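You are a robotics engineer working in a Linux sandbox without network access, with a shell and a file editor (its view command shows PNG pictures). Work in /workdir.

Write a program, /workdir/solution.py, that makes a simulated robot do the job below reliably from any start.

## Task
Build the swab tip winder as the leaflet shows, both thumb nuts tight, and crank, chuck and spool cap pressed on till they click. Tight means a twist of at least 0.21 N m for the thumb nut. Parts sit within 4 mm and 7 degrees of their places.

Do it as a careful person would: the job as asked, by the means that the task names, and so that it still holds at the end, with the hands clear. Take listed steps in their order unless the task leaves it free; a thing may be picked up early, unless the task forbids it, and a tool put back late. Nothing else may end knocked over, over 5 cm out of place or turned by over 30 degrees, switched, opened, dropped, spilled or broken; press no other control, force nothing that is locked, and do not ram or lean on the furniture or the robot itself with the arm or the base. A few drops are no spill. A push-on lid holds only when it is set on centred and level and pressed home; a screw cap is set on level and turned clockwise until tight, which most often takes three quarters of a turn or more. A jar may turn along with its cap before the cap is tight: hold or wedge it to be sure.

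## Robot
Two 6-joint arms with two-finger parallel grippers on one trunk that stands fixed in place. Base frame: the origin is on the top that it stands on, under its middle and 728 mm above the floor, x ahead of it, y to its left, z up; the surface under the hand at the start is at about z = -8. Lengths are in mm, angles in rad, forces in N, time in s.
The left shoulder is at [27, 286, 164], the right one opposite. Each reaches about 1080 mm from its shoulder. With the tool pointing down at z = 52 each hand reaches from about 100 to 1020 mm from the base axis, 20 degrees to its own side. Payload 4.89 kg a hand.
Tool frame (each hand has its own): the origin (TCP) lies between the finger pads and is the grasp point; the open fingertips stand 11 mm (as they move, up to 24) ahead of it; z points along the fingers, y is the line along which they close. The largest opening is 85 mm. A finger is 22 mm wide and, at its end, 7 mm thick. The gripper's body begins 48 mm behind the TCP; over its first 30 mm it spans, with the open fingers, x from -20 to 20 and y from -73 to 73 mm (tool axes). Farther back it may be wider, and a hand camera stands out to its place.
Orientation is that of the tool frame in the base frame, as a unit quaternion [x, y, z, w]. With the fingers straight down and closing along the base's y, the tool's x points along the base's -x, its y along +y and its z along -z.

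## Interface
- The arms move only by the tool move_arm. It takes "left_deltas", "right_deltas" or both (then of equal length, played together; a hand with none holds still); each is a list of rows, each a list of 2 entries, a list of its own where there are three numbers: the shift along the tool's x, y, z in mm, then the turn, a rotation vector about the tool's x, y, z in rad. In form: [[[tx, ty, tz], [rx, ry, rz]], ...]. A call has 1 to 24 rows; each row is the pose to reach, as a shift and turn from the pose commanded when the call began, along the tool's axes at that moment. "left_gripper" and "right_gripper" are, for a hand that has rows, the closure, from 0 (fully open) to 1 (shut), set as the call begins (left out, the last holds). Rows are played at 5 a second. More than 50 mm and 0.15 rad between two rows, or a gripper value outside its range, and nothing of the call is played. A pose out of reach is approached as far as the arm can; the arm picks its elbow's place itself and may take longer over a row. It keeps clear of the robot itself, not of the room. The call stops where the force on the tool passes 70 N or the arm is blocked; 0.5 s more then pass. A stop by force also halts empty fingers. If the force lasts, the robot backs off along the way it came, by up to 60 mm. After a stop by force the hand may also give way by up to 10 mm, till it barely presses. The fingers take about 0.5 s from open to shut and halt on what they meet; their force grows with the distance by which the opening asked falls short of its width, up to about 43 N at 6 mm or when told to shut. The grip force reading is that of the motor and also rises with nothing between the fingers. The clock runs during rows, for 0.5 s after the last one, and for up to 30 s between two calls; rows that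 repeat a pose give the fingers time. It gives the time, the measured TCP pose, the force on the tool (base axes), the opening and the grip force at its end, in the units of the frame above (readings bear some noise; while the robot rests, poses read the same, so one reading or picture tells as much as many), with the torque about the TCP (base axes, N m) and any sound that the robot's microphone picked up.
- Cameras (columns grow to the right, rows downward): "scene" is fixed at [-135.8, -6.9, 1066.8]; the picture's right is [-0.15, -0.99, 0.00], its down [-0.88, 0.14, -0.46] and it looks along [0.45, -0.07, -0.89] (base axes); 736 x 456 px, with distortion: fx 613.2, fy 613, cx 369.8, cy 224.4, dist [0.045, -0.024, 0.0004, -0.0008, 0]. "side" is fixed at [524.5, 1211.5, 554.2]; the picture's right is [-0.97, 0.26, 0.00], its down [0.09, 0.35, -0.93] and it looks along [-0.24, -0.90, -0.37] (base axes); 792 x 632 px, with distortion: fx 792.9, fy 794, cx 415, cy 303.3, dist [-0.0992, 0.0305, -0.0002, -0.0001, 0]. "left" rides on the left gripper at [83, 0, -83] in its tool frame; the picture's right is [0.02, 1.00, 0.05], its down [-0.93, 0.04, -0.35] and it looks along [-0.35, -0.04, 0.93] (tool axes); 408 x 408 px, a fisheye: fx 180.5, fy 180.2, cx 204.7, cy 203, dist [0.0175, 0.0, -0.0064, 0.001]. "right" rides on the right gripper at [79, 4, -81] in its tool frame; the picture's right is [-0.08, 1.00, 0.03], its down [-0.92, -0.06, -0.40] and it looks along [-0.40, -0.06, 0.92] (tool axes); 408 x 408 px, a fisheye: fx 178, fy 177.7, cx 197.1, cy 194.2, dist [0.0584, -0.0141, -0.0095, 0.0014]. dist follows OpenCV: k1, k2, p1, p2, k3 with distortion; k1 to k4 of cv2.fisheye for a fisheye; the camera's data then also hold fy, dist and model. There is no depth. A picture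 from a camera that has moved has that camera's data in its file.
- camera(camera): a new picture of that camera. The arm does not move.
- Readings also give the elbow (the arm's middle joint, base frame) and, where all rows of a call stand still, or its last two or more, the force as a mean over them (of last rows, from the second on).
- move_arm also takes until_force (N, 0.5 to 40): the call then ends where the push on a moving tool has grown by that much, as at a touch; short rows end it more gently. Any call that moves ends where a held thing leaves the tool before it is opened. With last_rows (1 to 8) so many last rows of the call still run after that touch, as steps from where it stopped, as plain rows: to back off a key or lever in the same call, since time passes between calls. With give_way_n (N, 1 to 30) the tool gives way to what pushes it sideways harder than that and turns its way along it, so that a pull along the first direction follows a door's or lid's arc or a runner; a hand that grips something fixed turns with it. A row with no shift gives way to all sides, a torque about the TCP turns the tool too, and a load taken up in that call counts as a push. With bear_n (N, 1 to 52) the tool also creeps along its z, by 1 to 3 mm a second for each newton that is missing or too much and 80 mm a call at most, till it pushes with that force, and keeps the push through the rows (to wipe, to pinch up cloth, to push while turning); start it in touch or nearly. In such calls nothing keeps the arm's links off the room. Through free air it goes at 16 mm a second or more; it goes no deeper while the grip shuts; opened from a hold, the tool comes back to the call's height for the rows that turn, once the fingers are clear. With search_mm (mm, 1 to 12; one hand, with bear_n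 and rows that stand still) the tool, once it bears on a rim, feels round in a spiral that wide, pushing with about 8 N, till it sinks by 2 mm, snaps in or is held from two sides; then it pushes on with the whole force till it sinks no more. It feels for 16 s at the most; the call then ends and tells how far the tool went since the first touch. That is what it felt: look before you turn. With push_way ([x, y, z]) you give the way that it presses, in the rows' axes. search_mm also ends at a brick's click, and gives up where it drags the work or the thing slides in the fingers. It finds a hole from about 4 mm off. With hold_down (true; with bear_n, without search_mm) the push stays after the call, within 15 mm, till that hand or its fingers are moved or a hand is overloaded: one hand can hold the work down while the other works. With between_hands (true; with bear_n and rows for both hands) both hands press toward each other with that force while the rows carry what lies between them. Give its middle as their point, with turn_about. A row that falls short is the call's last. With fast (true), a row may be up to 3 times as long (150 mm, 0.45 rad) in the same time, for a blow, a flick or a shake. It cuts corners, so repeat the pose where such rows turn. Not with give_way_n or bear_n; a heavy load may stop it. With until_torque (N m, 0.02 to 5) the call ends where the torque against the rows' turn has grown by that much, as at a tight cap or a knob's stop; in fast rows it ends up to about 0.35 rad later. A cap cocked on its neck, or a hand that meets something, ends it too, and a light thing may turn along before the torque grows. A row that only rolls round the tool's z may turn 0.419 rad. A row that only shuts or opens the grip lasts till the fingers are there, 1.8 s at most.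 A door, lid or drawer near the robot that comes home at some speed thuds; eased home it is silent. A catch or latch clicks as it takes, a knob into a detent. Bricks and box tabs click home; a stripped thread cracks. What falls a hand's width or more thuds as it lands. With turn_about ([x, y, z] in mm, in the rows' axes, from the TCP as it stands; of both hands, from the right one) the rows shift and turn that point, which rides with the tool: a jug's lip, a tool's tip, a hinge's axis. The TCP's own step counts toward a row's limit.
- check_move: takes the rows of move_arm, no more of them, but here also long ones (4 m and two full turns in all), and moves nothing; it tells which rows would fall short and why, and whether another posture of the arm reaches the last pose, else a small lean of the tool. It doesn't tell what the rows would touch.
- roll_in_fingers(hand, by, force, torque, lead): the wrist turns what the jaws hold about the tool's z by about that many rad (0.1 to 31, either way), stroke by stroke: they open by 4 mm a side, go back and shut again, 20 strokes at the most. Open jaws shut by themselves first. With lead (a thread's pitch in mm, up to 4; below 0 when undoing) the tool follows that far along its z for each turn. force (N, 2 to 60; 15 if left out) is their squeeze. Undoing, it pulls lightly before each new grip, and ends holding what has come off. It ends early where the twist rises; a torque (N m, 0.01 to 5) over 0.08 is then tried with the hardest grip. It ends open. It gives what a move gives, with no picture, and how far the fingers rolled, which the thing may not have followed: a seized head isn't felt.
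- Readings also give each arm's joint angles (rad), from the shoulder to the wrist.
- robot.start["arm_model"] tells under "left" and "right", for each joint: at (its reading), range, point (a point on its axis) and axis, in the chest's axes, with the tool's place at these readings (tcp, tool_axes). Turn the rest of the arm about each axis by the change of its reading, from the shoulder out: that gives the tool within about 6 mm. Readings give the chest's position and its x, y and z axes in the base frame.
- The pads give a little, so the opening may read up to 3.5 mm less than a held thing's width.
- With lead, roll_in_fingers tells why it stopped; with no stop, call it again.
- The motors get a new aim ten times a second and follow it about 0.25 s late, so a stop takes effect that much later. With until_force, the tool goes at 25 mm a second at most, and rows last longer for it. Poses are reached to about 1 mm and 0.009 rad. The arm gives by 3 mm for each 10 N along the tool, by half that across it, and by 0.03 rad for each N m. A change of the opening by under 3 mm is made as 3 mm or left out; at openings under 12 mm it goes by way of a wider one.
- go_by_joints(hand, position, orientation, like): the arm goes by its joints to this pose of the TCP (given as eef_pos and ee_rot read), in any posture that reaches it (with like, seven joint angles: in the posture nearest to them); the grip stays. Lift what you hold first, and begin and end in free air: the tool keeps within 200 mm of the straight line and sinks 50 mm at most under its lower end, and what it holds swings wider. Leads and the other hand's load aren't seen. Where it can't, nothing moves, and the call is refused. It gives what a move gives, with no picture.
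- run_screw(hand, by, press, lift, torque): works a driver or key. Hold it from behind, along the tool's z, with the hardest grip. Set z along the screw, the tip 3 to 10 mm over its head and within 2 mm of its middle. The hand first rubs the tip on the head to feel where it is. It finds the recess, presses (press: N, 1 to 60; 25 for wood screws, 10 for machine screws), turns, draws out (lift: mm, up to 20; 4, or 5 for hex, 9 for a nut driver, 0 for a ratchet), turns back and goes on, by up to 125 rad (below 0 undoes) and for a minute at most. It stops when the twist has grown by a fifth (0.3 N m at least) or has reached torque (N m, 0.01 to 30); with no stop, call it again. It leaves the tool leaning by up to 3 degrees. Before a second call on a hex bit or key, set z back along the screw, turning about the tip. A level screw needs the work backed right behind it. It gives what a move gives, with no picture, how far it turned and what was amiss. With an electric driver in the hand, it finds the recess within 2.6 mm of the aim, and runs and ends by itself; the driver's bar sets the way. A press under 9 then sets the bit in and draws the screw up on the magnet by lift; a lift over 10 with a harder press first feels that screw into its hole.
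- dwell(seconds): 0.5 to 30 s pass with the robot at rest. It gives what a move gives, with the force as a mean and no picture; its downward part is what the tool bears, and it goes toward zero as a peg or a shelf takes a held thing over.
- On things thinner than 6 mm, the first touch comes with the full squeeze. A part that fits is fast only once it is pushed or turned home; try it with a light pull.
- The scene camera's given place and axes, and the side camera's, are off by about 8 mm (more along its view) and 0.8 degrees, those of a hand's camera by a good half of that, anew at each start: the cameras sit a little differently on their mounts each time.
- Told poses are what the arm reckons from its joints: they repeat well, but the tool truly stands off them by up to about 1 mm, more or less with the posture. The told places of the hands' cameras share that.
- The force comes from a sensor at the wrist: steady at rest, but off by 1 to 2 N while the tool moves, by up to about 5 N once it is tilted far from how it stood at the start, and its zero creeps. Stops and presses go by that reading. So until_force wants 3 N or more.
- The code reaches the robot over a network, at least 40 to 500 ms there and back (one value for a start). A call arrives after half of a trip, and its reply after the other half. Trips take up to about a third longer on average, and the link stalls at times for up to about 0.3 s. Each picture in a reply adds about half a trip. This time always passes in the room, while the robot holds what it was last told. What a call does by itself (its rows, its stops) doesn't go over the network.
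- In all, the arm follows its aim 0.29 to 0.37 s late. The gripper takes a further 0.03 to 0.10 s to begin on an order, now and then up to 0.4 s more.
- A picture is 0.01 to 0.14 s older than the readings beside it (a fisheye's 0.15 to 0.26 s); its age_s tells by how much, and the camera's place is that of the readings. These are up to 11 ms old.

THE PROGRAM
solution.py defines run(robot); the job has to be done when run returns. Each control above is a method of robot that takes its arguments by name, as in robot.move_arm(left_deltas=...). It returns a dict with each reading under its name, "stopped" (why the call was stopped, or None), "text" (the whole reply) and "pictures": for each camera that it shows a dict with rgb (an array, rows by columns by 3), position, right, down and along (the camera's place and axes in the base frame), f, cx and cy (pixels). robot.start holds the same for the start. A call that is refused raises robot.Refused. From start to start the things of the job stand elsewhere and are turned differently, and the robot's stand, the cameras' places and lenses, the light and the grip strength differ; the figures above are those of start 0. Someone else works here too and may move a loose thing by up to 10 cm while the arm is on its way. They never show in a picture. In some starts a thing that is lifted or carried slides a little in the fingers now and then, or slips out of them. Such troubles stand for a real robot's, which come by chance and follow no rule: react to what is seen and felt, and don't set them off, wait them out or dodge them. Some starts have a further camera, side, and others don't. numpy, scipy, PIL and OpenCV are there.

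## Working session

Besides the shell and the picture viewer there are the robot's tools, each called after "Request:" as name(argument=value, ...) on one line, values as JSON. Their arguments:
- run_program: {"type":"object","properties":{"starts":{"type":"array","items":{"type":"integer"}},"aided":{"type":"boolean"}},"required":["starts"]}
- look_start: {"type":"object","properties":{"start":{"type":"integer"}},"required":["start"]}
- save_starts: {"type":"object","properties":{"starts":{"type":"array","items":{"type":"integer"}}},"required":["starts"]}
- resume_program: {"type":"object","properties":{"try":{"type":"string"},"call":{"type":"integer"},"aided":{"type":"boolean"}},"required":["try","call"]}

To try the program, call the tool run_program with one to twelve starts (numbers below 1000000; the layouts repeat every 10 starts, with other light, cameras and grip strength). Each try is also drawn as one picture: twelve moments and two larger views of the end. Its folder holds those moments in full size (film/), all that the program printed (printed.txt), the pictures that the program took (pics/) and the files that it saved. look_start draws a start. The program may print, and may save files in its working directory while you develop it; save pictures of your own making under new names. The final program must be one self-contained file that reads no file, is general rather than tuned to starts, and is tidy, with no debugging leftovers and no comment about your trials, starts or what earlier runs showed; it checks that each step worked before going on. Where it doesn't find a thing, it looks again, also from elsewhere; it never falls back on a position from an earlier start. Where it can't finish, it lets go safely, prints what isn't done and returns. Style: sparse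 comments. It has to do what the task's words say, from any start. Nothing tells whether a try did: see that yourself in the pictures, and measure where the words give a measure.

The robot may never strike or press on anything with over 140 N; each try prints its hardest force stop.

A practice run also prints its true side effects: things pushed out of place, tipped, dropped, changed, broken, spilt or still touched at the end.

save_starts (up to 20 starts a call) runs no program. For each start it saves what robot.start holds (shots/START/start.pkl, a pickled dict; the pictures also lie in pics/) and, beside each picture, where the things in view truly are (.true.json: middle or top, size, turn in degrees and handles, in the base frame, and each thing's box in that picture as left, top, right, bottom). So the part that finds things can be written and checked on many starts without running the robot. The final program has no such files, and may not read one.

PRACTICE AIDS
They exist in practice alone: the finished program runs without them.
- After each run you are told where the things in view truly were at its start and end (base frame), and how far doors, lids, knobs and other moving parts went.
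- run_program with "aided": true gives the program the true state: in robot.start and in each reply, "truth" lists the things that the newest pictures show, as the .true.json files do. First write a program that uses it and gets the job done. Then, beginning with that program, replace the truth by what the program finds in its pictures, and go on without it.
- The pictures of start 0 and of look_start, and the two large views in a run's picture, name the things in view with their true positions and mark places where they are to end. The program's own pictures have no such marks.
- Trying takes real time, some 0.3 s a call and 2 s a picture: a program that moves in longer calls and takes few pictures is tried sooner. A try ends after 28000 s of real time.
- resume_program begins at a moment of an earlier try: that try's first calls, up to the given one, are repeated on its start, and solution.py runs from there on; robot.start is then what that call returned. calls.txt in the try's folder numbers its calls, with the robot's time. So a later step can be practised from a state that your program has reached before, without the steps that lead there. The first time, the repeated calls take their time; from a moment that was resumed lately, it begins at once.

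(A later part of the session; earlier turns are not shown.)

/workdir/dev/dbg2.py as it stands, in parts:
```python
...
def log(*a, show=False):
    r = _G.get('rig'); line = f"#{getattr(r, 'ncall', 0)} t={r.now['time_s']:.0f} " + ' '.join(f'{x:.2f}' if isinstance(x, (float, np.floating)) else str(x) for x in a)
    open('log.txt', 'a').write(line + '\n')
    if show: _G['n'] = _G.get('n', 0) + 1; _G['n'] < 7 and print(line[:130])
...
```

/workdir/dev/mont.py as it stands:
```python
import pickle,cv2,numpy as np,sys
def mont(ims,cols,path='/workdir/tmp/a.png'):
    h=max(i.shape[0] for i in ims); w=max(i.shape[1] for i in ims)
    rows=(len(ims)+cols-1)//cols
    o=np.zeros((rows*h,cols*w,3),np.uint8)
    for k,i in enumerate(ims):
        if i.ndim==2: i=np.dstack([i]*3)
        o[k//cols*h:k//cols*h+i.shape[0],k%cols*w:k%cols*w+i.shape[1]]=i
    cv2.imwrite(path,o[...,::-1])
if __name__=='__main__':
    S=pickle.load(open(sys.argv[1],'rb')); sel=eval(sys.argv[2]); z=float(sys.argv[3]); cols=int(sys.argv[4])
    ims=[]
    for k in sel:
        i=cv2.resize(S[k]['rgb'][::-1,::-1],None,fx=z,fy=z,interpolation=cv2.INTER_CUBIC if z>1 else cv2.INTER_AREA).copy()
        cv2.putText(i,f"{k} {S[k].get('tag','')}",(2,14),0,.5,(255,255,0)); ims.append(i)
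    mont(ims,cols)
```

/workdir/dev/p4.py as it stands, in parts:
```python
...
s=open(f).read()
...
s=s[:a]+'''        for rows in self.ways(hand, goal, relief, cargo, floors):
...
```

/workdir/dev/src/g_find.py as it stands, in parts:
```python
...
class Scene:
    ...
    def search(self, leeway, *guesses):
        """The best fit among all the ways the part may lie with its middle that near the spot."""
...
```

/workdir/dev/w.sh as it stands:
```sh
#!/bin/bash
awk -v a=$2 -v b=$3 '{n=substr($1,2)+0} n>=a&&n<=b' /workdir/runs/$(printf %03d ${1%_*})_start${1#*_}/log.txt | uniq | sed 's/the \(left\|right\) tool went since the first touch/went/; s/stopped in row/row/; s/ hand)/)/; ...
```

Request:
run_program(starts=[34,36,37,38,46,40,43,45], aided=true)

```text
start 34: the program ran to its end; ended at 1364 s after 700 calls; force stops 0; side effects: none; picture: runs/019_start34/film.png
truly, at the start (base frame, mm): large red wheel middle [259.0, 233.0, 36.0], turned -167.0 degrees; yellow idler wheel middle [404.0, 225.0, 11.0], turned 64.0 degrees; small blue wheel middle [174.0, 245.0, 21.0], turned -118.0 degrees; spacer sleeve middle [366.0, 422.0, 3.0], turned -160.0 degrees; spacer sleeve middle [329.0, 447.0, 3.0], turned 17.0 degrees; bridge bar middle [366.0, 360.0, 18.0], turned -7.0 degrees; cotton spool middle [307.0, -374.0, 12.0], turned -9.0 degrees; guide post middle [237.0, -274.0, 41.0], turned 14.0 degrees; wetting cup middle [193.0, -112.0, 21.0], turned 27.0 degrees; thumb nut middle [91.0, -171.0, -1.0], turned -104.0 degrees; thumb nut middle [330.0, -306.0, 10.0], turned 173.0 degrees; hand crank middle [241.0, -210.0, 14.0], turned -136.0 degrees; brass chuck middle [101.0, -100.0, 1.0], turned -45.0 degrees; orange spool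 cap middle [366.0, -177.0, 11.0], turned 76.0 degrees; tip winder leaflet middle [487.0, -380.0, 125.0], turned -100.0 degrees; small orange t-shirt middle [602.0, 3.0, 24.0], its own corners (two of the hem, then the upper outer ends) [[523.0, 13.0, -6.0], [596.0, 7.0, -6.0], [630.0, -104.0, -7.0], [564.0, 88.0, -7.0]], the middle of its top edge [679.0, -37.0, -3.0], 21% lying open
truly, at the end (base frame, mm): large red wheel middle [244.0, 94.0, 43.0], turned 173.0 degrees; yellow idler wheel middle [234.0, 48.0, 32.0], turned -130.0 degrees; small blue wheel middle [228.0, 15.0, 43.0], turned 106.0 degrees; spacer sleeve middle [253.0, 141.0, 35.0], turned -123.0 degrees; spacer sleeve middle [219.0, -27.0, 35.0], turned -22.0 degrees; bridge bar middle [236.0, 56.0, 48.0], turned -101.0 degrees; cotton spool middle [302.0, 87.0, 45.0], turned -66.0 degrees; guide post middle [287.0, 18.0, 49.0], turned -43.0 degrees; wetting cup middle [275.0, -38.0, 30.0], turned 153.0 degrees; thumb nut middle [253.0, 141.0, 58.0], turned 162.0 degrees; thumb nut middle [219.0, -27.0, 58.0], turned -110.0 degrees; hand crank middle [247.0, 109.0, 81.0], turned -100.0 degrees; brass chuck middle [228.0, 15.0, 76.0], turned 81.0 degrees; orange spool cap middle [302.0, 88.0, 74.0], turned 156.0 degrees
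#656 t=1301   confirm False 0.79 [ 4.3 -0.3  0. ] crank at [247.1 108.4  80.4] tilt 0 TRUE d=[-0.1  0.6  0.6] tilt 0 [shot 138]
done 14 sim 1364 wall 1681 cpu 77 MB 306

start 36: the program ran to its end; ended at 2013 s after 1167 calls; force stops 0; side effects: none; picture: runs/019_start36/film.png
truly, at the start (base frame, mm): large red wheel middle [73.0, 102.0, 11.0], turned 100.0 degrees; yellow idler wheel middle [254.0, 136.0, 11.0], turned 3.0 degrees; small blue wheel middle [118.0, 163.0, 33.0], turned -31.0 degrees; spacer sleeve middle [209.0, 194.0, 14.0], turned 34.0 degrees; spacer sleeve middle [232.0, 338.0, 2.0], turned -45.0 degrees; bridge bar middle [236.0, 281.0, 18.0], turned -179.0 degrees; cotton spool middle [374.0, -174.0, 24.0], turned -166.0 degrees; guide post middle [336.0, -382.0, 42.0], turned -81.0 degrees; wetting cup middle [191.0, -318.0, 21.0], turned -148.0 degrees; thumb nut middle [269.0, -267.0, 10.0], turned 67.0 degrees; thumb nut middle [262.0, -204.0, 10.0], turned -26.0 degrees; hand crank middle [260.0, -435.0, 13.0], turned -85.0 degrees; brass chuck middle [146.0, -247.0, 0.0], turned -19.0 degrees; orange spool cap middle [222.0, -437.0, 11.0], turned -154.0 degrees; tip winder leaflet middle [607.0, -343.0, 124.0], turned -86.0 degrees; small orange t-shirt middle [578.0, 18.0, 23.0], its own corners (two of the hem, then the upper outer ends) [[501.0, -1.0, -7.0], [570.0, 19.0, -7.0], [641.0, -73.0, -8.0], [512.0, 84.0, -8.0]], the middle of its top edge [664.0, 7.0, -4.0], 21% lying open
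truly, at the end (base frame, mm): large red wheel middle [210.0, -20.0, 44.0], turned -67.0 degrees; yellow idler wheel middle [218.0, -69.0, 33.0], turned 118.0 degrees; small blue wheel middle [223.0, -103.0, 44.0], turned -175.0 degrees; spacer sleeve middle [230.0, -147.0, 36.0], turned -22.0 degrees; bridge bar middle [216.0, -60.0, 50.0], turned -81.0 degrees; cotton spool middle [269.0, -6.0, 46.0], turned 84.0 degrees; guide post middle [280.0, -79.0, 50.0], turned 87.0 degrees; wetting cup middle [288.0, -138.0, 31.0], turned 176.0 degrees; thumb nut middle [230.0, -147.0, 60.0], turned 95.0 degrees; thumb nut middle [202.0, 29.0, 60.0], turned -127.0 degrees; hand crank middle [208.0, -5.0, 84.0], turned -82.0 degrees; brass chuck middle [223.0, -103.0, 79.0], turned -88.0 degrees; orange spool cap middle [222.0, -437.0, 11.0], turned -154.0 degrees; tip winder leaflet middle [607.0, -343.0, 124.0], turned -86.0 degrees; shelf tray leaflet middle [565.0, 71.0, 964.0], turned -81.0 degrees
#389 t=586   FAILED in travel : the right hand was stopped on its way
#818 t=1524   FAILED in travel : no clear way for the left hand
#837 t=1554   FAILED in travel : no clear way for the left hand
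#858 t=1585   FAILED in travel : no clear way for the left hand
#879 t=1616   FAILED in travel : no clear way for the left hand
#900 t=1647   FAILED in travel : no clear way for the left hand
Stopped: the orange spool cap could not be fitted (no clear way for the left hand). Not fitted: orange spool cap.
done 13 sim 2012 wall 2163 cpu 116 MB 313

start 37: the program ran to its end; ended at 2047 s after 1005 calls; force stops 0; side effects: none; picture: runs/019_start37/film.png
truly, at the start (base frame, mm): large red wheel middle [130.0, 141.0, 35.0], turned 102.0 degrees; yellow idler wheel middle [264.0, 160.0, 10.0], turned 11.0 degrees; small blue wheel middle [110.0, 216.0, 35.0], turned 47.0 degrees; spacer sleeve middle [272.0, 223.0, 13.0], turned 4.0 degrees; spacer sleeve middle [155.0, 220.0, 13.0], turned -66.0 degrees; bridge bar middle [183.0, 307.0, 17.0], turned -162.0 degrees; cotton spool middle [252.0, -428.0, 19.0], turned -162.0 degrees; guide post middle [323.0, -314.0, 38.0], turned -117.0 degrees; wetting cup middle [125.0, -276.0, 8.0], turned -113.0 degrees; thumb nut middle [221.0, -355.0, 9.0], turned 163.0 degrees; thumb nut middle [426.0, -248.0, 9.0], turned -137.0 degrees; hand crank middle [387.0, -315.0, 12.0], turned 148.0 degrees; brass chuck middle [247.0, -247.0, 11.0], turned -170.0 degrees; orange spool cap middle [97.0, -188.0, -2.0], turned 153.0 degrees; small orange t-shirt middle [538.0, 63.0, 23.0], its own corners (two of the hem, then the upper outer ends) [[462.0, 41.0, -8.0], [530.0, 65.0, -8.0], [605.0, -24.0, -8.0], [469.0, 126.0, -8.0]], the middle of its top edge [625.0, 57.0, -4.0], 21% lying open; cream assembly board middle [249.0, -28.0, 4.0], turned -78.0 degrees
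truly, at the end (base frame, mm): large red wheel middle [173.0, 8.0, 43.0], turned 48.0 degrees; yellow idler wheel middle [182.0, -40.0, 32.0], turned -158.0 degrees; small blue wheel middle [189.0, -74.0, 43.0], turned -153.0 degrees; spacer sleeve middle [197.0, -116.0, 35.0], turned 150.0 degrees; spacer sleeve middle [164.0, 55.0, 35.0], turned -25.0 degrees; bridge bar middle [181.0, -31.0, 48.0], turned -79.0 degrees; cotton spool middle [230.0, 23.0, 44.0], turned -73.0 degrees; guide post middle [244.0, -48.0, 49.0], turned -87.0 degrees; wetting cup middle [253.0, -106.0, 30.0], turned -72.0 degrees; thumb nut middle [197.0, -116.0, 58.0], turned -103.0 degrees; thumb nut middle [164.0, 55.0, 58.0], turned 74.0 degrees; hand crank middle [170.0, 22.0, 82.0], turned -79.0 degrees; brass chuck middle [189.0, -74.0, 76.0], turned 21.0 degrees; orange spool cap middle [230.0, 24.0, 74.0], turned 79.0 degrees; tip winder leaflet middle [599.0, -334.0, 124.0], turned -75.0 degrees
#506 t=1170   inspect 0 0.12 cup at [ 124.3 -276.1    9.7] tilt 1 TRUE d=[-80.3  -2.9  -1.7] tilt 0 [shot 108]
#665 t=1444   FAILED in travel : the left hand was stopped on its way
#779 t=1648   FAILED in travel : the right hand was stopped on its way
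#870 t=1811   FAILED in travel : the left hand was stopped on its way
done 14 sim 2047 wall 2212 cpu 112 MB 324

start 38: the program ran to its end; ended at 1845 s after 967 calls; force stops 0; side effects: none; picture: runs/019_start38/film.png
truly, at the start (base frame, mm): large red wheel middle [94.0, 125.0, 27.0], turned -76.0 degrees; yellow idler wheel middle [238.0, 140.0, 16.0], turned -139.0 degrees; small blue wheel middle [104.0, 198.0, 38.0], turned 104.0 degrees; spacer sleeve middle [174.0, 336.0, 7.0], turned -162.0 degrees; spacer sleeve middle [105.0, 298.0, 19.0], turned -9.0 degrees; bridge bar middle [221.0, 282.0, 23.0], turned -160.0 degrees; cotton spool middle [396.0, -191.0, 28.0], turned 111.0 degrees; guide post middle [312.0, -374.0, 47.0], turned 8.0 degrees; wetting cup middle [135.0, -271.0, 14.0], turned 158.0 degrees; thumb nut middle [154.0, -332.0, 5.0], turned -104.0 degrees; thumb nut middle [452.0, -398.0, 15.0], turned -18.0 degrees; hand crank middle [365.0, -473.0, 5.0], turned -130.0 degrees; brass chuck middle [262.0, -377.0, 17.0], turned 176.0 degrees; orange spool cap middle [314.0, -318.0, 15.0], turned 25.0 degrees; tip winder leaflet middle [600.0, -386.0, 129.0], turned -83.0 degrees; small orange t-shirt middle [560.0, 19.0, 28.0], its own corners (two of the hem, then the upper outer ends) [[482.0, 1.0, -2.0], [553.0, 21.0, -3.0], [622.0, -72.0, -3.0], [495.0, 86.0, -3.0]], the middle of its top edge [646.0, 7.0, 1.0], 21% lying open
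truly, at the end (base frame, mm): large red wheel middle [191.0, -14.0, 49.0], turned -177.0 degrees; yellow idler wheel middle [197.0, -63.0, 37.0], turned -51.0 degrees; small blue wheel middle [201.0, -97.0, 49.0], turned 172.0 degrees; spacer sleeve middle [184.0, 34.0, 40.0], turned -156.0 degrees; spacer sleeve middle [207.0, -141.0, 40.0], turned 163.0 degrees; bridge bar middle [195.0, -54.0, 54.0], turned -83.0 degrees; cotton spool middle [249.0, -2.0, 50.0], turned 104.0 degrees; guide post middle [258.0, -75.0, 54.0], turned 45.0 degrees; wetting cup middle [263.0, -133.0, 35.0], turned -59.0 degrees; thumb nut middle [184.0, 34.0, 64.0], turned 158.0 degrees; thumb nut middle [206.0, -141.0, 64.0], turned -14.0 degrees; hand crank middle [189.0, 0.0, 88.0], turned -82.0 degrees; brass chuck middle [201.0, -97.0, 82.0], turned 110.0 degrees; orange spool cap middle [249.0, -2.0, 80.0], turned -91.0 degrees; tip winder leaflet middle [600.0, -386.0, 129.0], turned -83.0 degrees; shelf tray leaflet middle [548.0, 72.0, 969.0], turned -82.0 degrees
#111 t=115   hunt sleeve NONE 0.00
#131 t=179   inspect 0 0.35 blue at [ 354.3 -471.2    7.7] tilt 90 TRUE d=[-250.3  669.2   30.3] tilt 0 [shot 33]
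#153 t=206   LOSE crank [145.1 303.3  40.5] blue check_round
#162 t=215   hunt crank NONE 0.00
#243 t=351   FAILED in travel : no clear way for the left hand
#349 t=529   inspect 0 0.01 sleeve at [ 132.5 -296.1   43.3] tilt 90 TRUE d=[ 52.5 330.1  -3.3] tilt 0 [shot 78]
done 14 sim 1845 wall 2210 cpu 124 MB 338

start 46: the program ran to its end; ended at 1992 s after 1080 calls; force stops 0; side effects: none; picture: runs/019_start46/film.png
truly, at the start (base frame, mm): large red wheel middle [73.0, 102.0, 11.0], turned 100.0 degrees; yellow idler wheel middle [254.0, 136.0, 11.0], turned 3.0 degrees; small blue wheel middle [118.0, 163.0, 33.0], turned -31.0 degrees; spacer sleeve middle [209.0, 194.0, 14.0], turned 34.0 degrees; spacer sleeve middle [232.0, 338.0, 2.0], turned -45.0 degrees; bridge bar middle [236.0, 281.0, 18.0], turned -179.0 degrees; cotton spool middle [374.0, -174.0, 24.0], turned -166.0 degrees; guide post middle [336.0, -382.0, 42.0], turned -81.0 degrees; wetting cup middle [191.0, -318.0, 21.0], turned -148.0 degrees; thumb nut middle [269.0, -267.0, 10.0], turned 67.0 degrees; thumb nut middle [262.0, -204.0, 10.0], turned -26.0 degrees; hand crank middle [260.0, -435.0, 13.0], turned -85.0 degrees; brass chuck middle [146.0, -247.0, 0.0], turned -19.0 degrees; orange spool cap middle [222.0, -437.0, 11.0], turned -154.0 degrees; small orange t-shirt middle [578.0, 18.0, 23.0], its own corners (two of the hem, then the upper outer ends) [[501.0, -1.0, -7.0], [570.0, 19.0, -7.0], [641.0, -73.0, -8.0], [512.0, 84.0, -8.0]], the middle of its top edge [664.0, 7.0, -4.0], 21% lying open; tip winder leaflet middle [607.0, -343.0, 124.0], turned -86.0 degrees
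truly, at the end (base frame, mm): large red wheel middle [209.0, -20.0, 44.0], turned -66.0 degrees; yellow idler wheel middle [216.0, -70.0, 33.0], turned 43.0 degrees; small blue wheel middle [222.0, -104.0, 44.0], turned 99.0 degrees; spacer sleeve middle [200.0, 28.0, 36.0], turned 103.0 degrees; spacer sleeve middle [228.0, -148.0, 36.0], turned -51.0 degrees; bridge bar middle [215.0, -60.0, 50.0], turned -81.0 degrees; cotton spool middle [268.0, -6.0, 46.0], turned -112.0 degrees; guide post middle [279.0, -80.0, 50.0], turned 161.0 degrees; wetting cup middle [286.0, -138.0, 31.0], turned -124.0 degrees; thumb nut middle [228.0, -148.0, 60.0], turned 77.0 degrees; thumb nut middle [201.0, 28.0, 60.0], turned -8.0 degrees; hand crank middle [207.0, -5.0, 84.0], turned -84.0 degrees; brass chuck middle [222.0, -104.0, 79.0], turned -56.0 degrees; orange spool cap middle [222.0, -437.0, 11.0], turned -154.0 degrees
#755 t=1494   FAILED in travel : no clear way for the left hand
#782 t=1526   FAILED in travel : no clear way for the left hand
#803 t=1560   FAILED in travel : no clear way for the left hand
#824 t=1592   FAILED in travel : no clear way for the left hand
#843 t=1624   FAILED in travel : no clear way for the left hand
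#864 t=1655   FAILED in travel : no clear way for the left hand
step too long cap
done 13 sim 1992 wall 2098 cpu 110 MB 319

start 40: the program ran to its end; ended at 1353 s after 699 calls; force stops 0; side effects: none; picture: runs/019_start40/film.png
truly, at the start (base frame, mm): large red wheel middle [342.0, 198.0, 32.0], turned -13.0 degrees; yellow idler wheel middle [349.0, 20.0, 11.0], turned -39.0 degrees; small blue wheel middle [144.0, 310.0, 21.0], turned 9.0 degrees; spacer sleeve middle [424.0, 249.0, 14.0], turned 37.0 degrees; spacer sleeve middle [265.0, 440.0, 2.0], turned -149.0 degrees; bridge bar middle [328.0, 369.0, 17.0], turned 165.0 degrees; cotton spool middle [347.0, -175.0, 23.0], turned -160.0 degrees; guide post middle [255.0, -272.0, 41.0], turned 11.0 degrees; wetting cup middle [147.0, -168.0, 20.0], turned -99.0 degrees; thumb nut middle [216.0, -167.0, 10.0], turned 61.0 degrees; thumb nut middle [390.0, -82.0, 10.0], turned -112.0 degrees; hand crank middle [319.0, -334.0, 9.0], turned -125.0 degrees; brass chuck middle [132.0, -241.0, 12.0], turned -6.0 degrees; orange spool cap middle [140.0, -115.0, 10.0], turned 69.0 degrees; tip winder leaflet middle [492.0, -374.0, 124.0], turned -96.0 degrees; small orange t-shirt middle [592.0, 37.0, 23.0], its own corners (two of the hem, then the upper outer ends) [[513.0, 39.0, -7.0], [586.0, 41.0, -7.0], [630.0, -67.0, -7.0], [546.0, 118.0, -7.0]], the middle of its top edge [673.0, 4.0, -3.0], 21% lying open
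truly, at the end (base frame, mm): large red wheel middle [227.0, 95.0, 43.0], turned -65.0 degrees; yellow idler wheel middle [222.0, 48.0, 32.0], turned 34.0 degrees; small blue wheel middle [218.0, 15.0, 43.0], turned -72.0 degrees; spacer sleeve middle [233.0, 143.0, 35.0], turned 9.0 degrees; spacer sleeve middle [213.0, -27.0, 35.0], turned 100.0 degrees; bridge bar middle [223.0, 58.0, 48.0], turned -97.0 degrees; cotton spool middle [286.0, 94.0, 44.0], turned -125.0 degrees; guide post middle [277.0, 23.0, 48.0], turned 25.0 degrees; wetting cup middle [269.0, -34.0, 30.0], turned 105.0 degrees; thumb nut middle [213.0, -27.0, 57.0], turned -166.0 degrees; thumb nut middle [232.0, 143.0, 57.0], turned 25.0 degrees; hand crank middle [229.0, 110.0, 81.0], turned -98.0 degrees; brass chuck middle [218.0, 15.0, 76.0], turned -52.0 degrees; orange spool cap middle [285.0, 94.0, 73.0], turned 63.0 degrees
done 14 sim 1353 wall 1710 cpu 71 MB 314

start 43: the program ran to its end; ended at 1561 s after 702 calls; force stops 0; side effects: the hand isn't clear of winder guide; picture: runs/019_start43/film.png
truly, at the start (base frame, mm): large red wheel middle [226.0, 159.0, 33.0], turned -35.0 degrees; yellow idler wheel middle [278.0, 18.0, 11.0], turned -179.0 degrees; small blue wheel middle [1.0, 127.0, 22.0], turned 14.0 degrees; spacer sleeve middle [124.0, 297.0, 3.0], turned 126.0 degrees; spacer sleeve middle [167.0, 307.0, 3.0], turned -127.0 degrees; bridge bar middle [149.0, 245.0, 18.0], turned -164.0 degrees; cotton spool middle [397.0, -228.0, 24.0], turned 165.0 degrees; guide post middle [308.0, -383.0, 42.0], turned -87.0 degrees; wetting cup middle [116.0, -302.0, 10.0], turned 53.0 degrees; thumb nut middle [196.0, -277.0, 11.0],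 turned -86.0 degrees; thumb nut middle [364.0, -369.0, 11.0], turned 61.0 degrees; hand crank middle [253.0, -297.0, 13.0], turned 110.0 degrees; brass chuck middle [176.0, -372.0, 12.0], turned -163.0 degrees; orange spool cap middle [184.0, -434.0, 11.0], turned -31.0 degrees; small orange t-shirt middle [513.0, 28.0, 24.0], its own corners (two of the hem, then the upper outer ends) [[438.0, 2.0, -6.0], [505.0, 29.0, -6.0], [585.0, -56.0, -7.0], [441.0, 87.0, -7.0]], the middle of its top edge [600.0, 26.0, -3.0], 21% lying open; cream assembly board middle [229.0, -77.0, 5.0], turned -75.0 degrees
truly, at the end (base frame, mm): large red wheel middle [152.0, -48.0, 44.0], turned -20.0 degrees; yellow idler wheel middle [164.0, -94.0, 33.0], turned -37.0 degrees; small blue wheel middle [172.0, -126.0, 44.0], turned 12.0 degrees; spacer sleeve middle [140.0, -1.0, 35.0], turned 154.0 degrees; spacer sleeve middle [182.0, -168.0, 35.0], turned 53.0 degrees; bridge bar middle [161.0, -84.0, 49.0], turned -76.0 degrees; cotton spool middle [397.0, -228.0, 24.0], turned 165.0 degrees; guide post middle [331.0, -207.0, 12.0], turned -52.0 degrees; wetting cup middle [237.0, -154.0, 31.0], turned -52.0 degrees; thumb nut middle [141.0, -1.0, 58.0], turned -134.0 degrees; thumb nut middle [182.0, -168.0, 58.0], turned 18.0 degrees; hand crank middle [253.0, -297.0, 13.0], turned 110.0 degrees; brass chuck middle [175.0, -373.0, 12.0], turned -127.0 degrees; orange spool cap middle [184.0, -434.0, 11.0], turned -31.0 degrees; cream assembly board middle [229.0, -77.0, 5.0], turned -75.0 degrees; winder base middle [186.0, -83.0, 40.0], turned -76.0 degrees
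#483 t=1169   inspect 0 0.04 post at [ 327.3 -156.7   46.7] tilt 32 TRUE d=[ 19.7  39.7 -34.7] tilt 90 [shot 101]
#511 t=1219   inspect 0 0.23 post at [ 172.  -410.2    8.5] tilt 90 TRUE d=[175.  293.2   3.5] tilt 90 [shot 109]
#565 t=1294 survey 14
#581 t=1332   inspect 0 0.29 post at [ 174.6 -410.4   10.6] tilt 90 TRUE d=[172.4 293.4   1.4] tilt 90 [shot 127]
#626 t=1391 survey 13
#657 t=1475   FAILED in travel : the right hand was stopped on its way
step too long post
done 9 sim 1561 wall 1836 cpu 121 MB 335

start 45: the program ran to its end; ended at 1561 s after 861 calls; force stops 0; side effects: none; picture: runs/019_start45/film.png
truly, at the start (base frame, mm): large red wheel middle [175.0, 103.0, 32.0], turned 156.0 degrees; yellow idler wheel middle [350.0, -41.0, 9.0], turned 74.0 degrees; small blue wheel middle [75.0, 60.0, 19.0], turned 92.0 degrees; spacer sleeve middle [242.0, 344.0, 0.0], turned -16.0 degrees; spacer sleeve middle [78.0, 212.0, 0.0], turned -39.0 degrees; bridge bar middle [225.0, 259.0, 15.0], turned -166.0 degrees; cotton spool middle [427.0, -232.0, 21.0], turned 170.0 degrees; guide post middle [347.0, -360.0, 38.0], turned -79.0 degrees; wetting cup middle [184.0, -335.0, 7.0], turned -24.0 degrees; thumb nut middle [284.0, -330.0, 8.0], turned 105.0 degrees; thumb nut middle [136.0, -232.0, -3.0], turned 163.0 degrees; hand crank middle [197.0, -434.0, -1.0], turned -34.0 degrees; brass chuck middle [272.0, -282.0, 10.0], turned -167.0 degrees; orange spool cap middle [414.0, -141.0, 8.0], turned 45.0 degrees; small orange t-shirt middle [577.0, 29.0, 22.0], its own corners (two of the hem, then the upper outer ends) [[500.0, 7.0, -8.0], [569.0, 31.0, -8.0], [644.0, -59.0, -9.0], [508.0, 93.0, -9.0]], the middle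 of its top edge [664.0, 22.0, -5.0], 21% lying open; tip winder leaflet middle [631.0, -397.0, 123.0], turned -80.0 degrees
truly, at the end (base frame, mm): large red wheel middle [214.0, -26.0, 40.0], turned -170.0 degrees; yellow idler wheel middle [223.0, -72.0, 29.0], turned 161.0 degrees; small blue wheel middle [229.0, -103.0, 40.0], turned 19.0 degrees; spacer sleeve middle [204.0, 19.0, 32.0], turned -117.0 degrees; bridge bar middle [221.0, -63.0, 45.0], turned -78.0 degrees; cotton spool middle [268.0, -11.0, 41.0], turned -164.0 degrees; guide post middle [282.0, -79.0, 45.0], turned -158.0 degrees; wetting cup middle [291.0, -133.0, 27.0], turned 77.0 degrees; thumb nut middle [237.0, -144.0, 54.0], turned 26.0 degrees; thumb nut middle [205.0, 19.0, 54.0], turned 137.0 degrees; hand crank middle [211.0, -13.0, 77.0], turned -78.0 degrees; brass chuck middle [229.0, -103.0, 72.0], turned 160.0 degrees; orange spool cap middle [268.0, -10.0, 70.0], turned -92.0 degrees; tip winder leaflet middle [631.0, -397.0, 123.0], turned -80.0 degrees
#580 t=1100   FAILED in travel : the left hand was stopped on its way
#689 t=1273   FAILED in travel : no clear way for the left hand
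#714 t=1320   FAILED in travel : no clear way for the left hand
done 14 sim 1561 wall 1729 cpu 96 MB 312
```

```bash
cd /workdir/dev; ./w.sh 19_36 795 860 200 | head -70; grep -n "stopped on its way" -B3 ../runs/019_start*/log.txt | cut -c1-230 | sed 's/..\/runs\/019_//'
```

```text
#801 t=1498 plate True [0.4 0.5] 0.11 0.73
#801 t=1498 confirm True 0.61 [ 1.3 -0.8 0. ] crank at [207.9 -5.1 82.7] tilt 0 TRUE d=[0.1 0.1 1.3] tilt 0 [shot 161]
#801 t=1498 == orange spool cap
#809 t=1510 inspect 2 0.87 cap at [ 220.6 -436.8 10.5] tilt 0 TRUE d=[ 1.4 -0.2 0.5] tilt 0 [shot 163]
#809 t=1510 plan left slant 0 w 22 final room [ 6.9 47.1]
#816 t=1524 check_move | left hand would fall short: row 16, 17 (row 16: meet the robot's body; short by 24.0 mm and 0.0 rad; no clear posture reaches the last pose from here; it does with the tool tu
#816 t=1524 Q [[1.04, 0.422, 0.67, 1.086, 1.684, -1.435], [0.71, -0.19, 0.538, 0.342, 1.576, 0.012]]
#817 t=1524 check_move | left hand would fall short: row 13, 14 (row 13: meet the robot's body; short by 6.0 mm and 0.017 rad; no clear posture reaches the last pose from here; it does with the tool t
#817 t=1524 Q [[1.04, 0.422, 0.67, 1.086, 1.684, -1.435], [0.71, -0.19, 0.538, 0.342, 1.576, 0.012]]
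#818 t=1524 check_move | left hand would fall short: row 13, 14 (row 13: meet the robot's body; short by 6.0 mm and 0.017 rad; no clear posture reaches the last pose from here; it does with the tool t
#818 t=1524 Q [[1.04, 0.422, 0.67, 1.086, 1.684, -1.435], [0.71, -0.19, 0.538, 0.342, 1.576, 0.012]]
#818 t=1524 FAILED in travel : no clear way for the left hand
#828 t=1540 inspect 2 0.85 cap at [ 220.5 -436.8 10.3] tilt 0 TRUE d=[ 1.5 -0.2 0.7] tilt 0 [shot 165]
#828 t=1540 plan left slant 0 w 22 final room [ 6.9 47.1]
#835 t=1554 check_move | left hand would fall short: row 6, 7 (row 6: meet the robot's body; short by 10.0 mm and 0.0 rad; no clear posture reaches the last pose from here; it does with the tool turne
#835 t=1554 Q [[1.197, 0.963, 0.59, 1.56, 1.571, 1.562], [0.698, -0.199, 0.546, 0.347, 1.574, -0.003]]
#836 t=1554 check_move | left hand would fall short: row 3, 4 (row 3: meet the robot's body; short by 4.0 mm and 0.0 rad; no clear posture reaches the last pose from here; it does with the tool turned
#836 t=1554 Q [[1.197, 0.963, 0.59, 1.56, 1.571, 1.562], [0.698, -0.199, 0.546, 0.347, 1.574, -0.003]]
#837 t=1554 check_move | left hand would fall short: row 3, 4 (row 3: meet the robot's body; short by 4.0 mm and 0.0 rad; no clear posture reaches the last pose from here; it does with the tool turned
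#837 t=1554 Q [[1.197, 0.963, 0.59, 1.56, 1.571, 1.562], [0.698, -0.199, 0.546, 0.347, 1.574, -0.003]]
#837 t=1554 FAILED in travel : no clear way for the left hand
#849 t=1571 inspect 2 0.89 cap at [ 220.2 -436.8 10.1] tilt 0 TRUE d=[ 1.8 -0.2 0.9] tilt 0 [shot 167]
#849 t=1571 plan left slant 0 w 22 final room [ 6.8 47.1]
#856 t=1585 check_move | left hand would fall short: row 6, 7 (row 6: meet the robot's body; short by 21.0 mm and 0.0 rad; no clear posture reaches the last pose from here; it does with the tool turne
#856 t=1585 Q [[1.171, 0.895, 0.635, 1.517, 1.611, 1.752], [0.703, -0.199, 0.55, 0.353, 1.571, 0.009]]
#857 t=1585 check_move | left hand would fall short: row 4, 5 (row 4: meet the robot's body; short by 6.0 mm and 0.0 rad; no clear posture reaches the last pose from here; it does with the tool turned
#857 t=1585 Q [[1.171, 0.895, 0.635, 1.517, 1.611, 1.752], [0.703, -0.199, 0.55, 0.353, 1.571, 0.009]]
#858 t=1585 check_move | left hand would fall short: row 4, 5 (row 4: meet the robot's body; short by 6.0 mm and 0.0 rad; no clear posture reaches the last pose from here; it does with the tool turned
#858 t=1585 Q [[1.171, 0.895, 0.635, 1.517, 1.611, 1.752], [0.703, -0.199, 0.55, 0.353, 1.571, 0.009]]
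#858 t=1585 FAILED in travel : no clear way for the left hand

start36/log.txt-94-#380 t=575   plan right slant 0 w 28 final room [52.8 46.9]
start36/log.txt-95-#386 t=584   pick [77] held [-0.2  0.1  0. ] [ 0.  0. -0.] w -0.3 bar at [235.7 281.6  18.6] tilt 0 TRUE d=[ 0.3  0.4 -0.6] tilt 0 [shot 83]
start36/log.txt-96-#389 t=586     move_arm | stopped in row 4 (right hand): the held thing left the tool
start36/log.txt:97:#389 t=586   FAILED in travel : the right hand was stopped on its way
--
start37/log.txt-174-#650 t=1415   plan left slant 90 w 17 stage room [38.  30.1]
start37/log.txt-175-#662 t=1438   pick [90] held [-0.2  0.   0. ] [-0.  0.  0.] w -0.2 chuck at [ 247.5 -247.8   10.7] tilt 90 TRUE d=[0.5 0.8 0.3] tilt 90 [shot 140]
start37/log.txt-176-#665 t=1444     move_arm | stopped in row 15 (left hand): the held thing left the tool
start37/log.txt:177:#665 t=1444   FAILED in travel : the left hand was stopped on its way
--
start37/log.txt-200-#768 t=1614   plan right slant 90 w 23 stage room [43.8 15. ]
start37/log.txt-201-#776 t=1641   pick [77] held [0.4 0.  0. ] [ 0. -0. -0.] w -0.1 crank at [ 387.4 -315.    11.6] tilt 90 TRUE d=[ 0.6 -0.   0.4] tilt 91 [shot 163]
start37/log.txt-202-#779 t=1648     move_arm | stopped in row 20 (right hand): the held thing left the tool
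start37/log.txt:203:#779 t=1648   FAILED in travel : the right hand was stopped on its way
--
start37/log.txt-212-#855 t=1780   plan left slant 41 w 12 stage room [42.2 50.8]
start37/log.txt-213-#867 t=1808   pick [80] held [ 0.4  0.2 -0. ] [ 0.  -0.   0.1] w 0.1 crank at [331.8 -45.6  11.9] tilt 90 TRUE d=[ 0.2 -0.4  0.1] tilt 91 [shot 179]
start37/log.txt-214-#870 t=1811     move_arm | stopped in row 4 (left hand): the held thing left the tool
start37/log.txt:215:#870 t=1811   FAILED in travel : the left hand was stopped on its way
--
start43/log.txt-158-#640 t=1435   plan right slant 55 w 9 stage room [10.6 46.7]
start43/log.txt-159-#652 t=1465   pick [62] held [-0.2  0.2 -0. ] [ 0.  0. -0.] w 0.4 post at [ 346.8 -118.4   12.4] tilt 90 TRUE d=[ 0.2  1.4 -0.4] tilt 90 [shot 146]
start43/log.txt-160-#657 t=1475     move_arm | stopped in row 5 (right hand): the held thing left the tool
start43/log.txt:161:#657 t=1475   FAILED in travel : the right hand was stopped on its way
--
start45/log.txt-164-#565 t=1077   plan left slant 90 w 17 stage room [38.  47.1]
start45/log.txt-165-#577 t=1098   pick [87] held [-0.6 -0.1  0. ] [0. 0. 0.] w -0.4 chuck at [ 273.6 -284.2    9.8] tilt 90 TRUE d=[-0.6  0.2  0.2] tilt 90 [shot 118]
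start45/log.txt-166-#580 t=1100     move_arm | stopped in row 5 (left hand): the held thing left the tool
start45/log.txt:167:#580 t=1100   FAILED in travel : the left hand was stopped on its way
```

```bash
cd /workdir/dev; ./w.sh 19_43 440 705 190 | head -90
```

```text
#441 t=1061 inspect 2 0.61 post at [ 308.2 -382.7 40.8] tilt 0 TRUE d=[-0.2 -0.3 1.2] tilt 0 [shot 95]
#441 t=1061 plan left slant 0 w 17 final room [38.5 47.9]
#453 t=1085 pick [61] held [-0.6 0.2 0. ] [-0. 0. 0.] w -0.0 post at [ 309.2 -381.6 40.8] tilt 0 TRUE d=[-1.2 -1.4 1.2] tilt 0 [shot 97]
#459 t=1097 plate True [ 0. -0.5] 0.05 0.78
#459 t=1097 watch True [43, 39, 37, 1, 30, 0, 25] held [2.8 0.2 2.8] [ 0. 0.3 -0. ] w -0.4 post at [228. -97.9 69.5] tilt 0 TRUE d=[ -3. -0.1 -11.5] tilt 0 [shot 98]
#461 t=1101 until_force=5 | row 4 (left): touch
#462 t=1118 bear_n=10 search_mm=3 | went: [-1.1, -1.9, -1.9]
#462 t=1118 press 10 3 [-0.7 -2.1 11.3] F [2.7 1.2 7. ]
#463 t=1120 until_force=5 | row 4 (left): touch
#464 t=1137 bear_n=10 search_mm=5 | went: [2.2, 7.7, -2.9]
#464 t=1137 press 10 3 [1.5 5.4 8.4] F [ 0.7 -2.4 7.1]
#464 t=1137 sink [1.5 5.4 8.4] F [ 0.7 -2.4 7.1]
#466 t=1139 plate True [-0. 0.2] -0.01 0.69
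#466 t=1139 watch False [34, 7, 33, 46, 28, 0, 22] held [3. 0.4 5. ] [ 0. -31.7 0.1] w -0.0 post at [214.6 -95.8 71.2] tilt 32 TRUE d=[ 9.4 0.8 -8.2] tilt 5 [shot 99]
#466 t=1139 set_aside
#470 t=1146 until_force=3 | row 4 (left): touch
#470 t=1146 let_go [124.7 -52. -0.1] F [ 0.1 -0.9 1.3]
#483 t=1169 LOSE post [ 308.2 -382.7 40.8] post inspect
#483 t=1169 inspect 0 0.04 post at [ 327.3 -156.7 46.7] tilt 32 TRUE d=[ 19.7 39.7 -34.7] tilt 90 [shot 101]
#495 t=1181 hunt post at [ 172. -410.2 8.5] tilt 90 TRUE d=[175. 293.2 3.5] tilt 90 [shot 105] 0.43
#511 t=1219 LOSE post [ 308.2 -382.7 40.8] post inspect
#511 t=1219 inspect 0 0.23 post at [ 172. -410.2 8.5] tilt 90 TRUE d=[175. 293.2 3.5] tilt 90 [shot 109]
#565 t=1294 survey 14
#565 t=1294 hunt post at [ 174.6 -410.4 10.6] tilt 90 TRUE d=[172.4 293.4 1.4] tilt 90 [shot 123] 0.34
#581 t=1332 LOSE post [ 308.2 -382.7 40.8] post inspect
#581 t=1332 inspect 0 0.29 post at [ 174.6 -410.4 10.6] tilt 90 TRUE d=[172.4 293.4 1.4] tilt 90 [shot 127]
#626 t=1391 survey 13
#626 t=1391 hunt post at [ 349.4 -117.7 11.5] tilt 90 TRUE d=[-2.4 0.7 0.5] tilt 90 [shot 140] 0.57
#640 t=1435 inspect 4 0.67 post at [ 347.8 -117.7 11.7] tilt 90 TRUE d=[-0.8 0.7 0.3] tilt 90 [shot 144]
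#640 t=1435 plan right slant 55 w 9 stage room [10.6 46.7]
#652 t=1465 pick [62] held [-0.2 0.2 -0. ] [ 0. 0. -0.] w 0.4 post at [ 346.8 -118.4 12.4] tilt 90 TRUE d=[ 0.2 1.4 -0.4] tilt 90 [shot 146]
#657 t=1475 | row 5 (right): the held thing left the tool
#657 t=1475 FAILED in travel : the right hand was stopped on its way
#657 t=1475 LOSE post [ 326. -154. 12.8] 
#678 t=1508 hunt post at [ 330.5 -207. 11.1] tilt 90 TRUE d=[0.5 0. 0.9] tilt 90 [shot 150] 0.54
#692 t=1532 inspect 4 0.58 post at [ 330.5 -207. 11.5] tilt 90 TRUE d=[0.5 0. 0.5] tilt 90 [shot 154]
#692 t=1532 plan left slant 62 w 17 stage room [38. 28.9]
```

```bash
cd /workdir/dev; cat > s1.py <<'E'
import re,glob,numpy as np
def v(s): return np.array(s.split(),float)
for f in sorted(glob.glob('../runs/01[4-9]*/log.txt')+glob.glob('../runs/0[2-9]*/log.txt')):
    last=None
    for l in open(f):
        if ' plan ' in l: pl=l.split('plan')[1].split('room')[0]
        m=re.search(r'(pick|watch \w+) \[.*?\] held \[(.*?)\] \[(.*?)\] w (\S+) (\w+) at .* tilt (\d+) TRUE d=\[(.*?)\] tilt (\d+)',l)
        if not m: continue
        if m[1]=='pick': last=m; continue
        if last is None: continue
        d=v(m[7])-v(last[7]); h=v(m[2])-v(last[2])
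        if abs(d[2])>2 or np.abs(h).max()>1.6 or abs(int(m[8]))>2 and int(m[8])<178:
            print(f[8:-8],l.split()[0],pl,m[1],m[5],'dheld',h.round(1),v(m[3])[1],'w',m[4],'d',v(m[7]),'tilt',m[6],m[8])
        last=None
E
python s1.py
```

```text
014_start0 #88  right slant 0 w 25 final  watch True blue dheld [-0.5  0.   2.3] -0.2 w 0.0 d [0.6 2.7 2.8] tilt 1 0
014_start0 #137  left slant 0 w 53 final  watch True red dheld [-1.1  0.3  1.9] 0.3 w -0.1 d [-1.3 -1.8  1.7] tilt 0 0
015_start0 #487  left slant 0 w 12 final  watch False crank dheld [-0.1  0.9  1. ] -9.0 w 0.4 d [ 0.3 -0.5  0.6] tilt 9 9
015_start2 #543  right slant 0 w 17 final  watch False chuck dheld [0.  0.  0.2] 10.5 w -0.3 d [-1.9 -2.8  4. ] tilt 10 6
015_start4 #292  left slant 0 w 28 final  watch True nut dheld [1.9 0.1 1.4] 0.1 w -0.7 d [ 0.7 -0.9 -2. ] tilt 0 0
015_start5 #102  right slant 0 w 9 final  watch False blue dheld [1.9 0.1 1.6] -7.6 w 0.3 d [ 0.5 -0.2  0.8] tilt 8 0
015_start8 #171  right slant 10 w 17 final  watch False sleeve dheld [ 1.7 -0.1  1.2] -27.5 w 0.0 d [ 0.   2.9 -0.3] tilt 28 0
015_start8 #604  right slant 0 w 18 final  watch True chuck dheld [ 2.2 -0.1  1.7] 0.0 w 0.1 d [ 1.6 -0.7 -4.6] tilt 0 1
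016_start29 #851  right slant 0 w 17 final  watch True post dheld [ 1.9  0.1 -1.8] 3.0 w -0.3 d [ -2.5  -0.3 -10.1] tilt 3 0
018_start29 #360  right slant 35 w 17 final  watch False sleeve dheld [ 2.1 -0.1  1.2] -23.4 w 0.1 d [ 0.9 -0.7  0. ] tilt 23 178
018_start29 #462  left slant 0 w 28 final  watch True nut dheld [1.7 0.  1.3] 0.1 w -0.9 d [ 0.7 -0.9 -1.9] tilt 0 1
018_start6 #253  right slant 0 w 55 final  watch True red dheld [0.2 0.1 0.2] 0.2 w -0.6 d [-0.6 -1.3  2.3] tilt 0 1
019_start36 #133  right slant 0 w 26 final  watch False blue dheld [ 0.3 -0.6 -0.5] -7.7 w -0.5 d [ 1.  -0.7 -1.8] tilt 8 1
019_start37 #348  right slant 0 w 27 final  watch True bar dheld [ 0.1 -0.2  3.1] 0.1 w 0.1 d [ 1.4 -0.3 -0.8] tilt 0 0
019_start38 #273  left slant 10 w 55 final  watch True red dheld [0.2 0.1 0.1] 0.2 w -0.5 d [-0.8  1.3  2.8] tilt 0 0
019_start40 #229  left slant 0 w 17 final  watch False sleeve dheld [-2.3 -0.1 -2.2] -42.4 w -0.0 d [-1.4  7.6 -3.7] tilt 43 0
019_start43 #459  left slant 0 w 17 final  watch True post dheld [3.4 0.  2.8] 0.3 w -0.4 d [ -3.   -0.1 -11.5] tilt 0 0
```

```bash
cd /workdir/dev; grep -h "watch False" ../runs/01[5-9]*/log.txt | cut -c1-170; cat off.py; cat sub.py
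```

```text
#487 t=1328   watch False [26, 36, 23, 35, 23, 14, 19] held [-0.4  0.2  1. ] [ 0.  -9.  -0.2] w 0.4 crank at [227.7 108.5 105.4] tilt 9 TRUE d=[ 0.3 -0.5  0.6] tilt 9 [sh
#543 t=1517   watch False [45, 48, 63, 32, 49, 52, 49] held [-0.5  0.1  0.2] [-0.  10.5  0. ] w -0.3 chuck at [244.9 -91.2  95. ] tilt 10 TRUE d=[-1.9 -2.8  4. ] tilt 6 [
#102 t=200   watch False [22, 28, 20, 3, 19, 2, 15] held [ 0.5 -0.   1.6] [-0.  -7.6 -0.1] w 0.3 blue at [ 230.5 -103.8   61.2] tilt 8 TRUE d=[ 0.5 -0.2  0.8] tilt 0 [sho
#171 t=397   watch False [25, 29, 22, 36, 13, 16, 10] held [ 1.4 -0.1  1.2] [  0.  -27.5   0. ] w 0.0 sleeve at [184.   31.1  98.3] tilt 28 TRUE d=[ 0.   2.9 -0.3] tilt 0
#221 t=585   watch False [36, 50, 38, 44, 41, 10, 36] held [-0.2 -0.   0.4] [ 0.  -6.2  0.3] w 0.4 sleeve at [ 239.8 -133.9   95.2] tilt 6 TRUE d=[ 1.2 -1.1 -0.2] tilt 0 
#557 t=1793   watch False [24, 12, 15, 8, 15, 6, 14] held [0.  0.  0.1] [0. 0. 0.] w -0.1 crank at [204.3   3.8 106.8] tilt 0 TRUE d=[-0.3  0.2  0.2] tilt 0 [shot 162]
#471 t=553   watch False [34, 43, 40, 42, 39, 12, 34] held [0.9 0.1 0.6] [  0.  -10.6   0. ] w 0.5 sleeve at [ 241.6 -133.2   95.3] tilt 10 TRUE d=[ 0.4 -0.8 -0.3] tilt 1
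#360 t=616   watch False [30, 28, 35, 54, 37, 41, 37] held [ 1.2 -0.1  1.2] [  0.1 -23.4   0.2] w 0.1 sleeve at [ 241.1 -134.3   95. ] tilt 23 TRUE d=[ 0.9 -0.7  0. ] til
#133 t=171   watch False [54, 63, 51, 56, 35, 34, 26] held [-1.4 -0.2 -0.5] [-0.  -7.7 -0. ] w -0.5 blue at [ 221.  -103.3   68.8] tilt 8 TRUE d=[ 1.  -0.7 -1.8] tilt 1 [
#229 t=339   watch False [24, 24, 22, 21, 17, 40, 10] held [-2.6  0.1 -2.2] [ -0.1 -42.4  -0.2] w -0.0 sleeve at [235.4 135.4  97.7] tilt 43 TRUE d=[-1.4  7.6 -3.7] tilt 
#466 t=1139   watch False [34, 7, 33, 46, 28, 0, 22] held [3.  0.4 5. ] [  0.  -31.7   0.1] w -0.0 post at [214.6 -95.8  71.2] tilt 32 TRUE d=[ 9.4  0.8 -8.2] tilt 5 [sho
#144 t=176   watch False [18, 24, 22, 6, 15, 2, 11] held [-0.6  0.1 -0.4] [ 0. -0. -0.] w -0.0 blue at [ 230.  -103.2   63.6] tilt 0 TRUE d=[ 1.  -0.8 -0.6] tilt 0 [shot 
import glob,pickle,sys,time
for f in sorted(glob.glob('/workdir/dev/src/[a-z]_*.py')): exec(compile(open(f).read(),f,'exec'))
from mont import mont
np.set_printoptions(precision=2, suppress=True, linewidth=160)
class Fake:
    class Refused(Exception): pass
    def __init__(s,S): s.start=pickle.load(open('/workdir/shots/0/start.pkl','rb'))
    def camera(s,camera): return dict(s.cur['now'],pictures={camera:s.cur},text='',stopped=None)
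def shots(d):
    f=open(d+'/shots.pkl','rb'); S=[]
    while f.peek(1): S.append(pickle.load(f))
    return S[0] if isinstance(S[0],list) else S
def load(run,sel=None):
    d=glob.glob(f'/workdir/runs/{run[0]:03d}_start{run[1]}' if isinstance(run,tuple) else f'/workdir/runs/{run:03d}_*')[0]
    S=shots(d); X=pickle.load(open(d+'/extra.pkl','rb'))
    fk=Fake(S); rig=Rig(fk); V=[]
    for h in HANDS:
        ss=[s for s in S if s['hand']==h]
        if ss: rig.mounts[h].told=ss[-1]['told']; rig.mounts[h].count=10**6; rig.mounts[h].fix=ss[-1]['fix']
    for k,s in enumerate(S):
        if s['hand'] not in HANDS or (sel and not sel(k,s)): continue
        fk.cur=s; v=rig.look(s['hand']); v.tag=s['tag']; v.truth=s['truth']; v.k=k; v.now=s['now']; v.parts=s.get('parts'); v.plate=s.get('plate'); V.append(v)
    rig.bench=S[-1]['bench']
    return rig,V,X
def crop(v,c,half,n=300,pts=None,gamma=.75,text=None):
    c=np.asarray(c,float); a=unit(c-v.eye); r=unit(np.cross(a,EZ)); d=np.cross(a,r)
    u,w=np.meshgrid(np.linspace(-half,half,n),np.linspace(-half,half,n))
    i=sample(v.rgb,v.project(c+u[...,None]*r+w[...,None]*d),cv2.INTER_CUBIC)
    i=(255*(i/255)**gamma).astype(np.uint8)
    if pts is not None and len(pts):
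        fr=sample(v.free,v.project(pts))>.99
        q=pts-v.eye; q=q/(q@a)[:,None]*norm(c-v.eye)
        for x,y,f in zip((q@r/half+1)/2*(n-1),(q@d/half+1)/2*(n-1),fr): cv2.circle(i,(int(x*16),int(y*16)),11,(0,255,0) if f else (255,0,255),-1,cv2.LINE_AA,4)
    if text: cv2.putText(i,text,(2,12),0,.42,(0,0,0),3); cv2.putText(i,text,(2,12),0,.42,(255,255,0))
    return i
def over(v,shape,T,s,n=300,text=None,half=None):
    M=scaled(T,s)
    return crop(v,apply(M,shape.middle),half or norm(shape.hull-shape.middle).max()+6,n,apply(M,shape.edges(apply(inv(M),v.eye))[0]),text=text)
def full(v,z=1.0,mask=True):
    i=v.rgb.copy()
    if mask: i[cv2.morphologyEx(v.free,cv2.MORPH_GRADIENT,np.ones((2,2)))>0]=(255,0,0)
    i=cv2.resize(i[::-1,::-1],None,fx=z,fy=z,interpolation=cv2.INTER_CUBIC if z>1 else cv2.INTER_AREA).copy(); cv2.putText(i,f'{v.k} {v.tag}',(2,12),0,.42,(255,255,0)); return i
import json
def truth_of(st):
    out={}
    for i in (st%10,st%10+10):
        for f in glob.glob(f'/workdir/shots/{i}/pics/*.true.json'):
            for t in json.load(open(f))['things']:
                if max(t.get('size',[999]))<215: out[(t['name'],tuple(t['centre']))]=t
    return list(out.values())

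def bench_of(rig,X):
    b=Bench(rig); b.scale=X['scale']; b.plate=rig.bench; b.parks={h:[q for q in PARKS if rig.arm_gap(h,q)[0]>3] for h in HANDS}; b.lay_ground(); return b
SETS=[(8,k) for k in (1,7,8,9)]+[(12,k) for k in (0,3,4,5,6,10,12,13,15,16)]
KN={s.kind.name:s.kind for s in STEPS}
def gt(run): return [Part(KN[n],T) for n,T in pickle.load(open(f'/workdir/dev/gt/{run[0]}_{run[1]}.pkl','rb'))]
def ready(run,sel=None):
    rig,V,X=load(run,sel); b=bench_of(rig,X)
    for h in HANDS: b.learn_tints([v for v in V if v.hand==h and v.k<17])
    return b,V
def err(b,p,T):
    k=p.kind; c=apply(p.pose,b.scale*k.shape.middle); a=np.degrees(angle(T[:3,2],p.pose[:3,2]))
    if k.ends_alike: a=min(a,180-a)
    if not k.is_round: a=max(a,np.degrees(angle(T[:3,0],p.pose[:3,0])))
    return norm(apply(T,b.scale*k.shape.middle)-c),a
def short(k): return {RED:'red',BLUE:'blue',IDLER:'idler'}.get(k,k.name.split()[-1])

def restore(b,v):
    b.parts=[]
    for n,T,st in v.parts: b.parts.append(Part(KN[n],T)); b.parts[-1].seated=st
    b.plate=v.plate; b.lay_ground(); b.rig.now.update(v.now)
def sub(f,a,b,n=1):
    s=open(f).read(); assert s.count(a)>=1,(f,a); assert n==0 or s.count(a)==n,(f,a,s.count(a)); open(f,'w').write(s.replace(a,b))
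```

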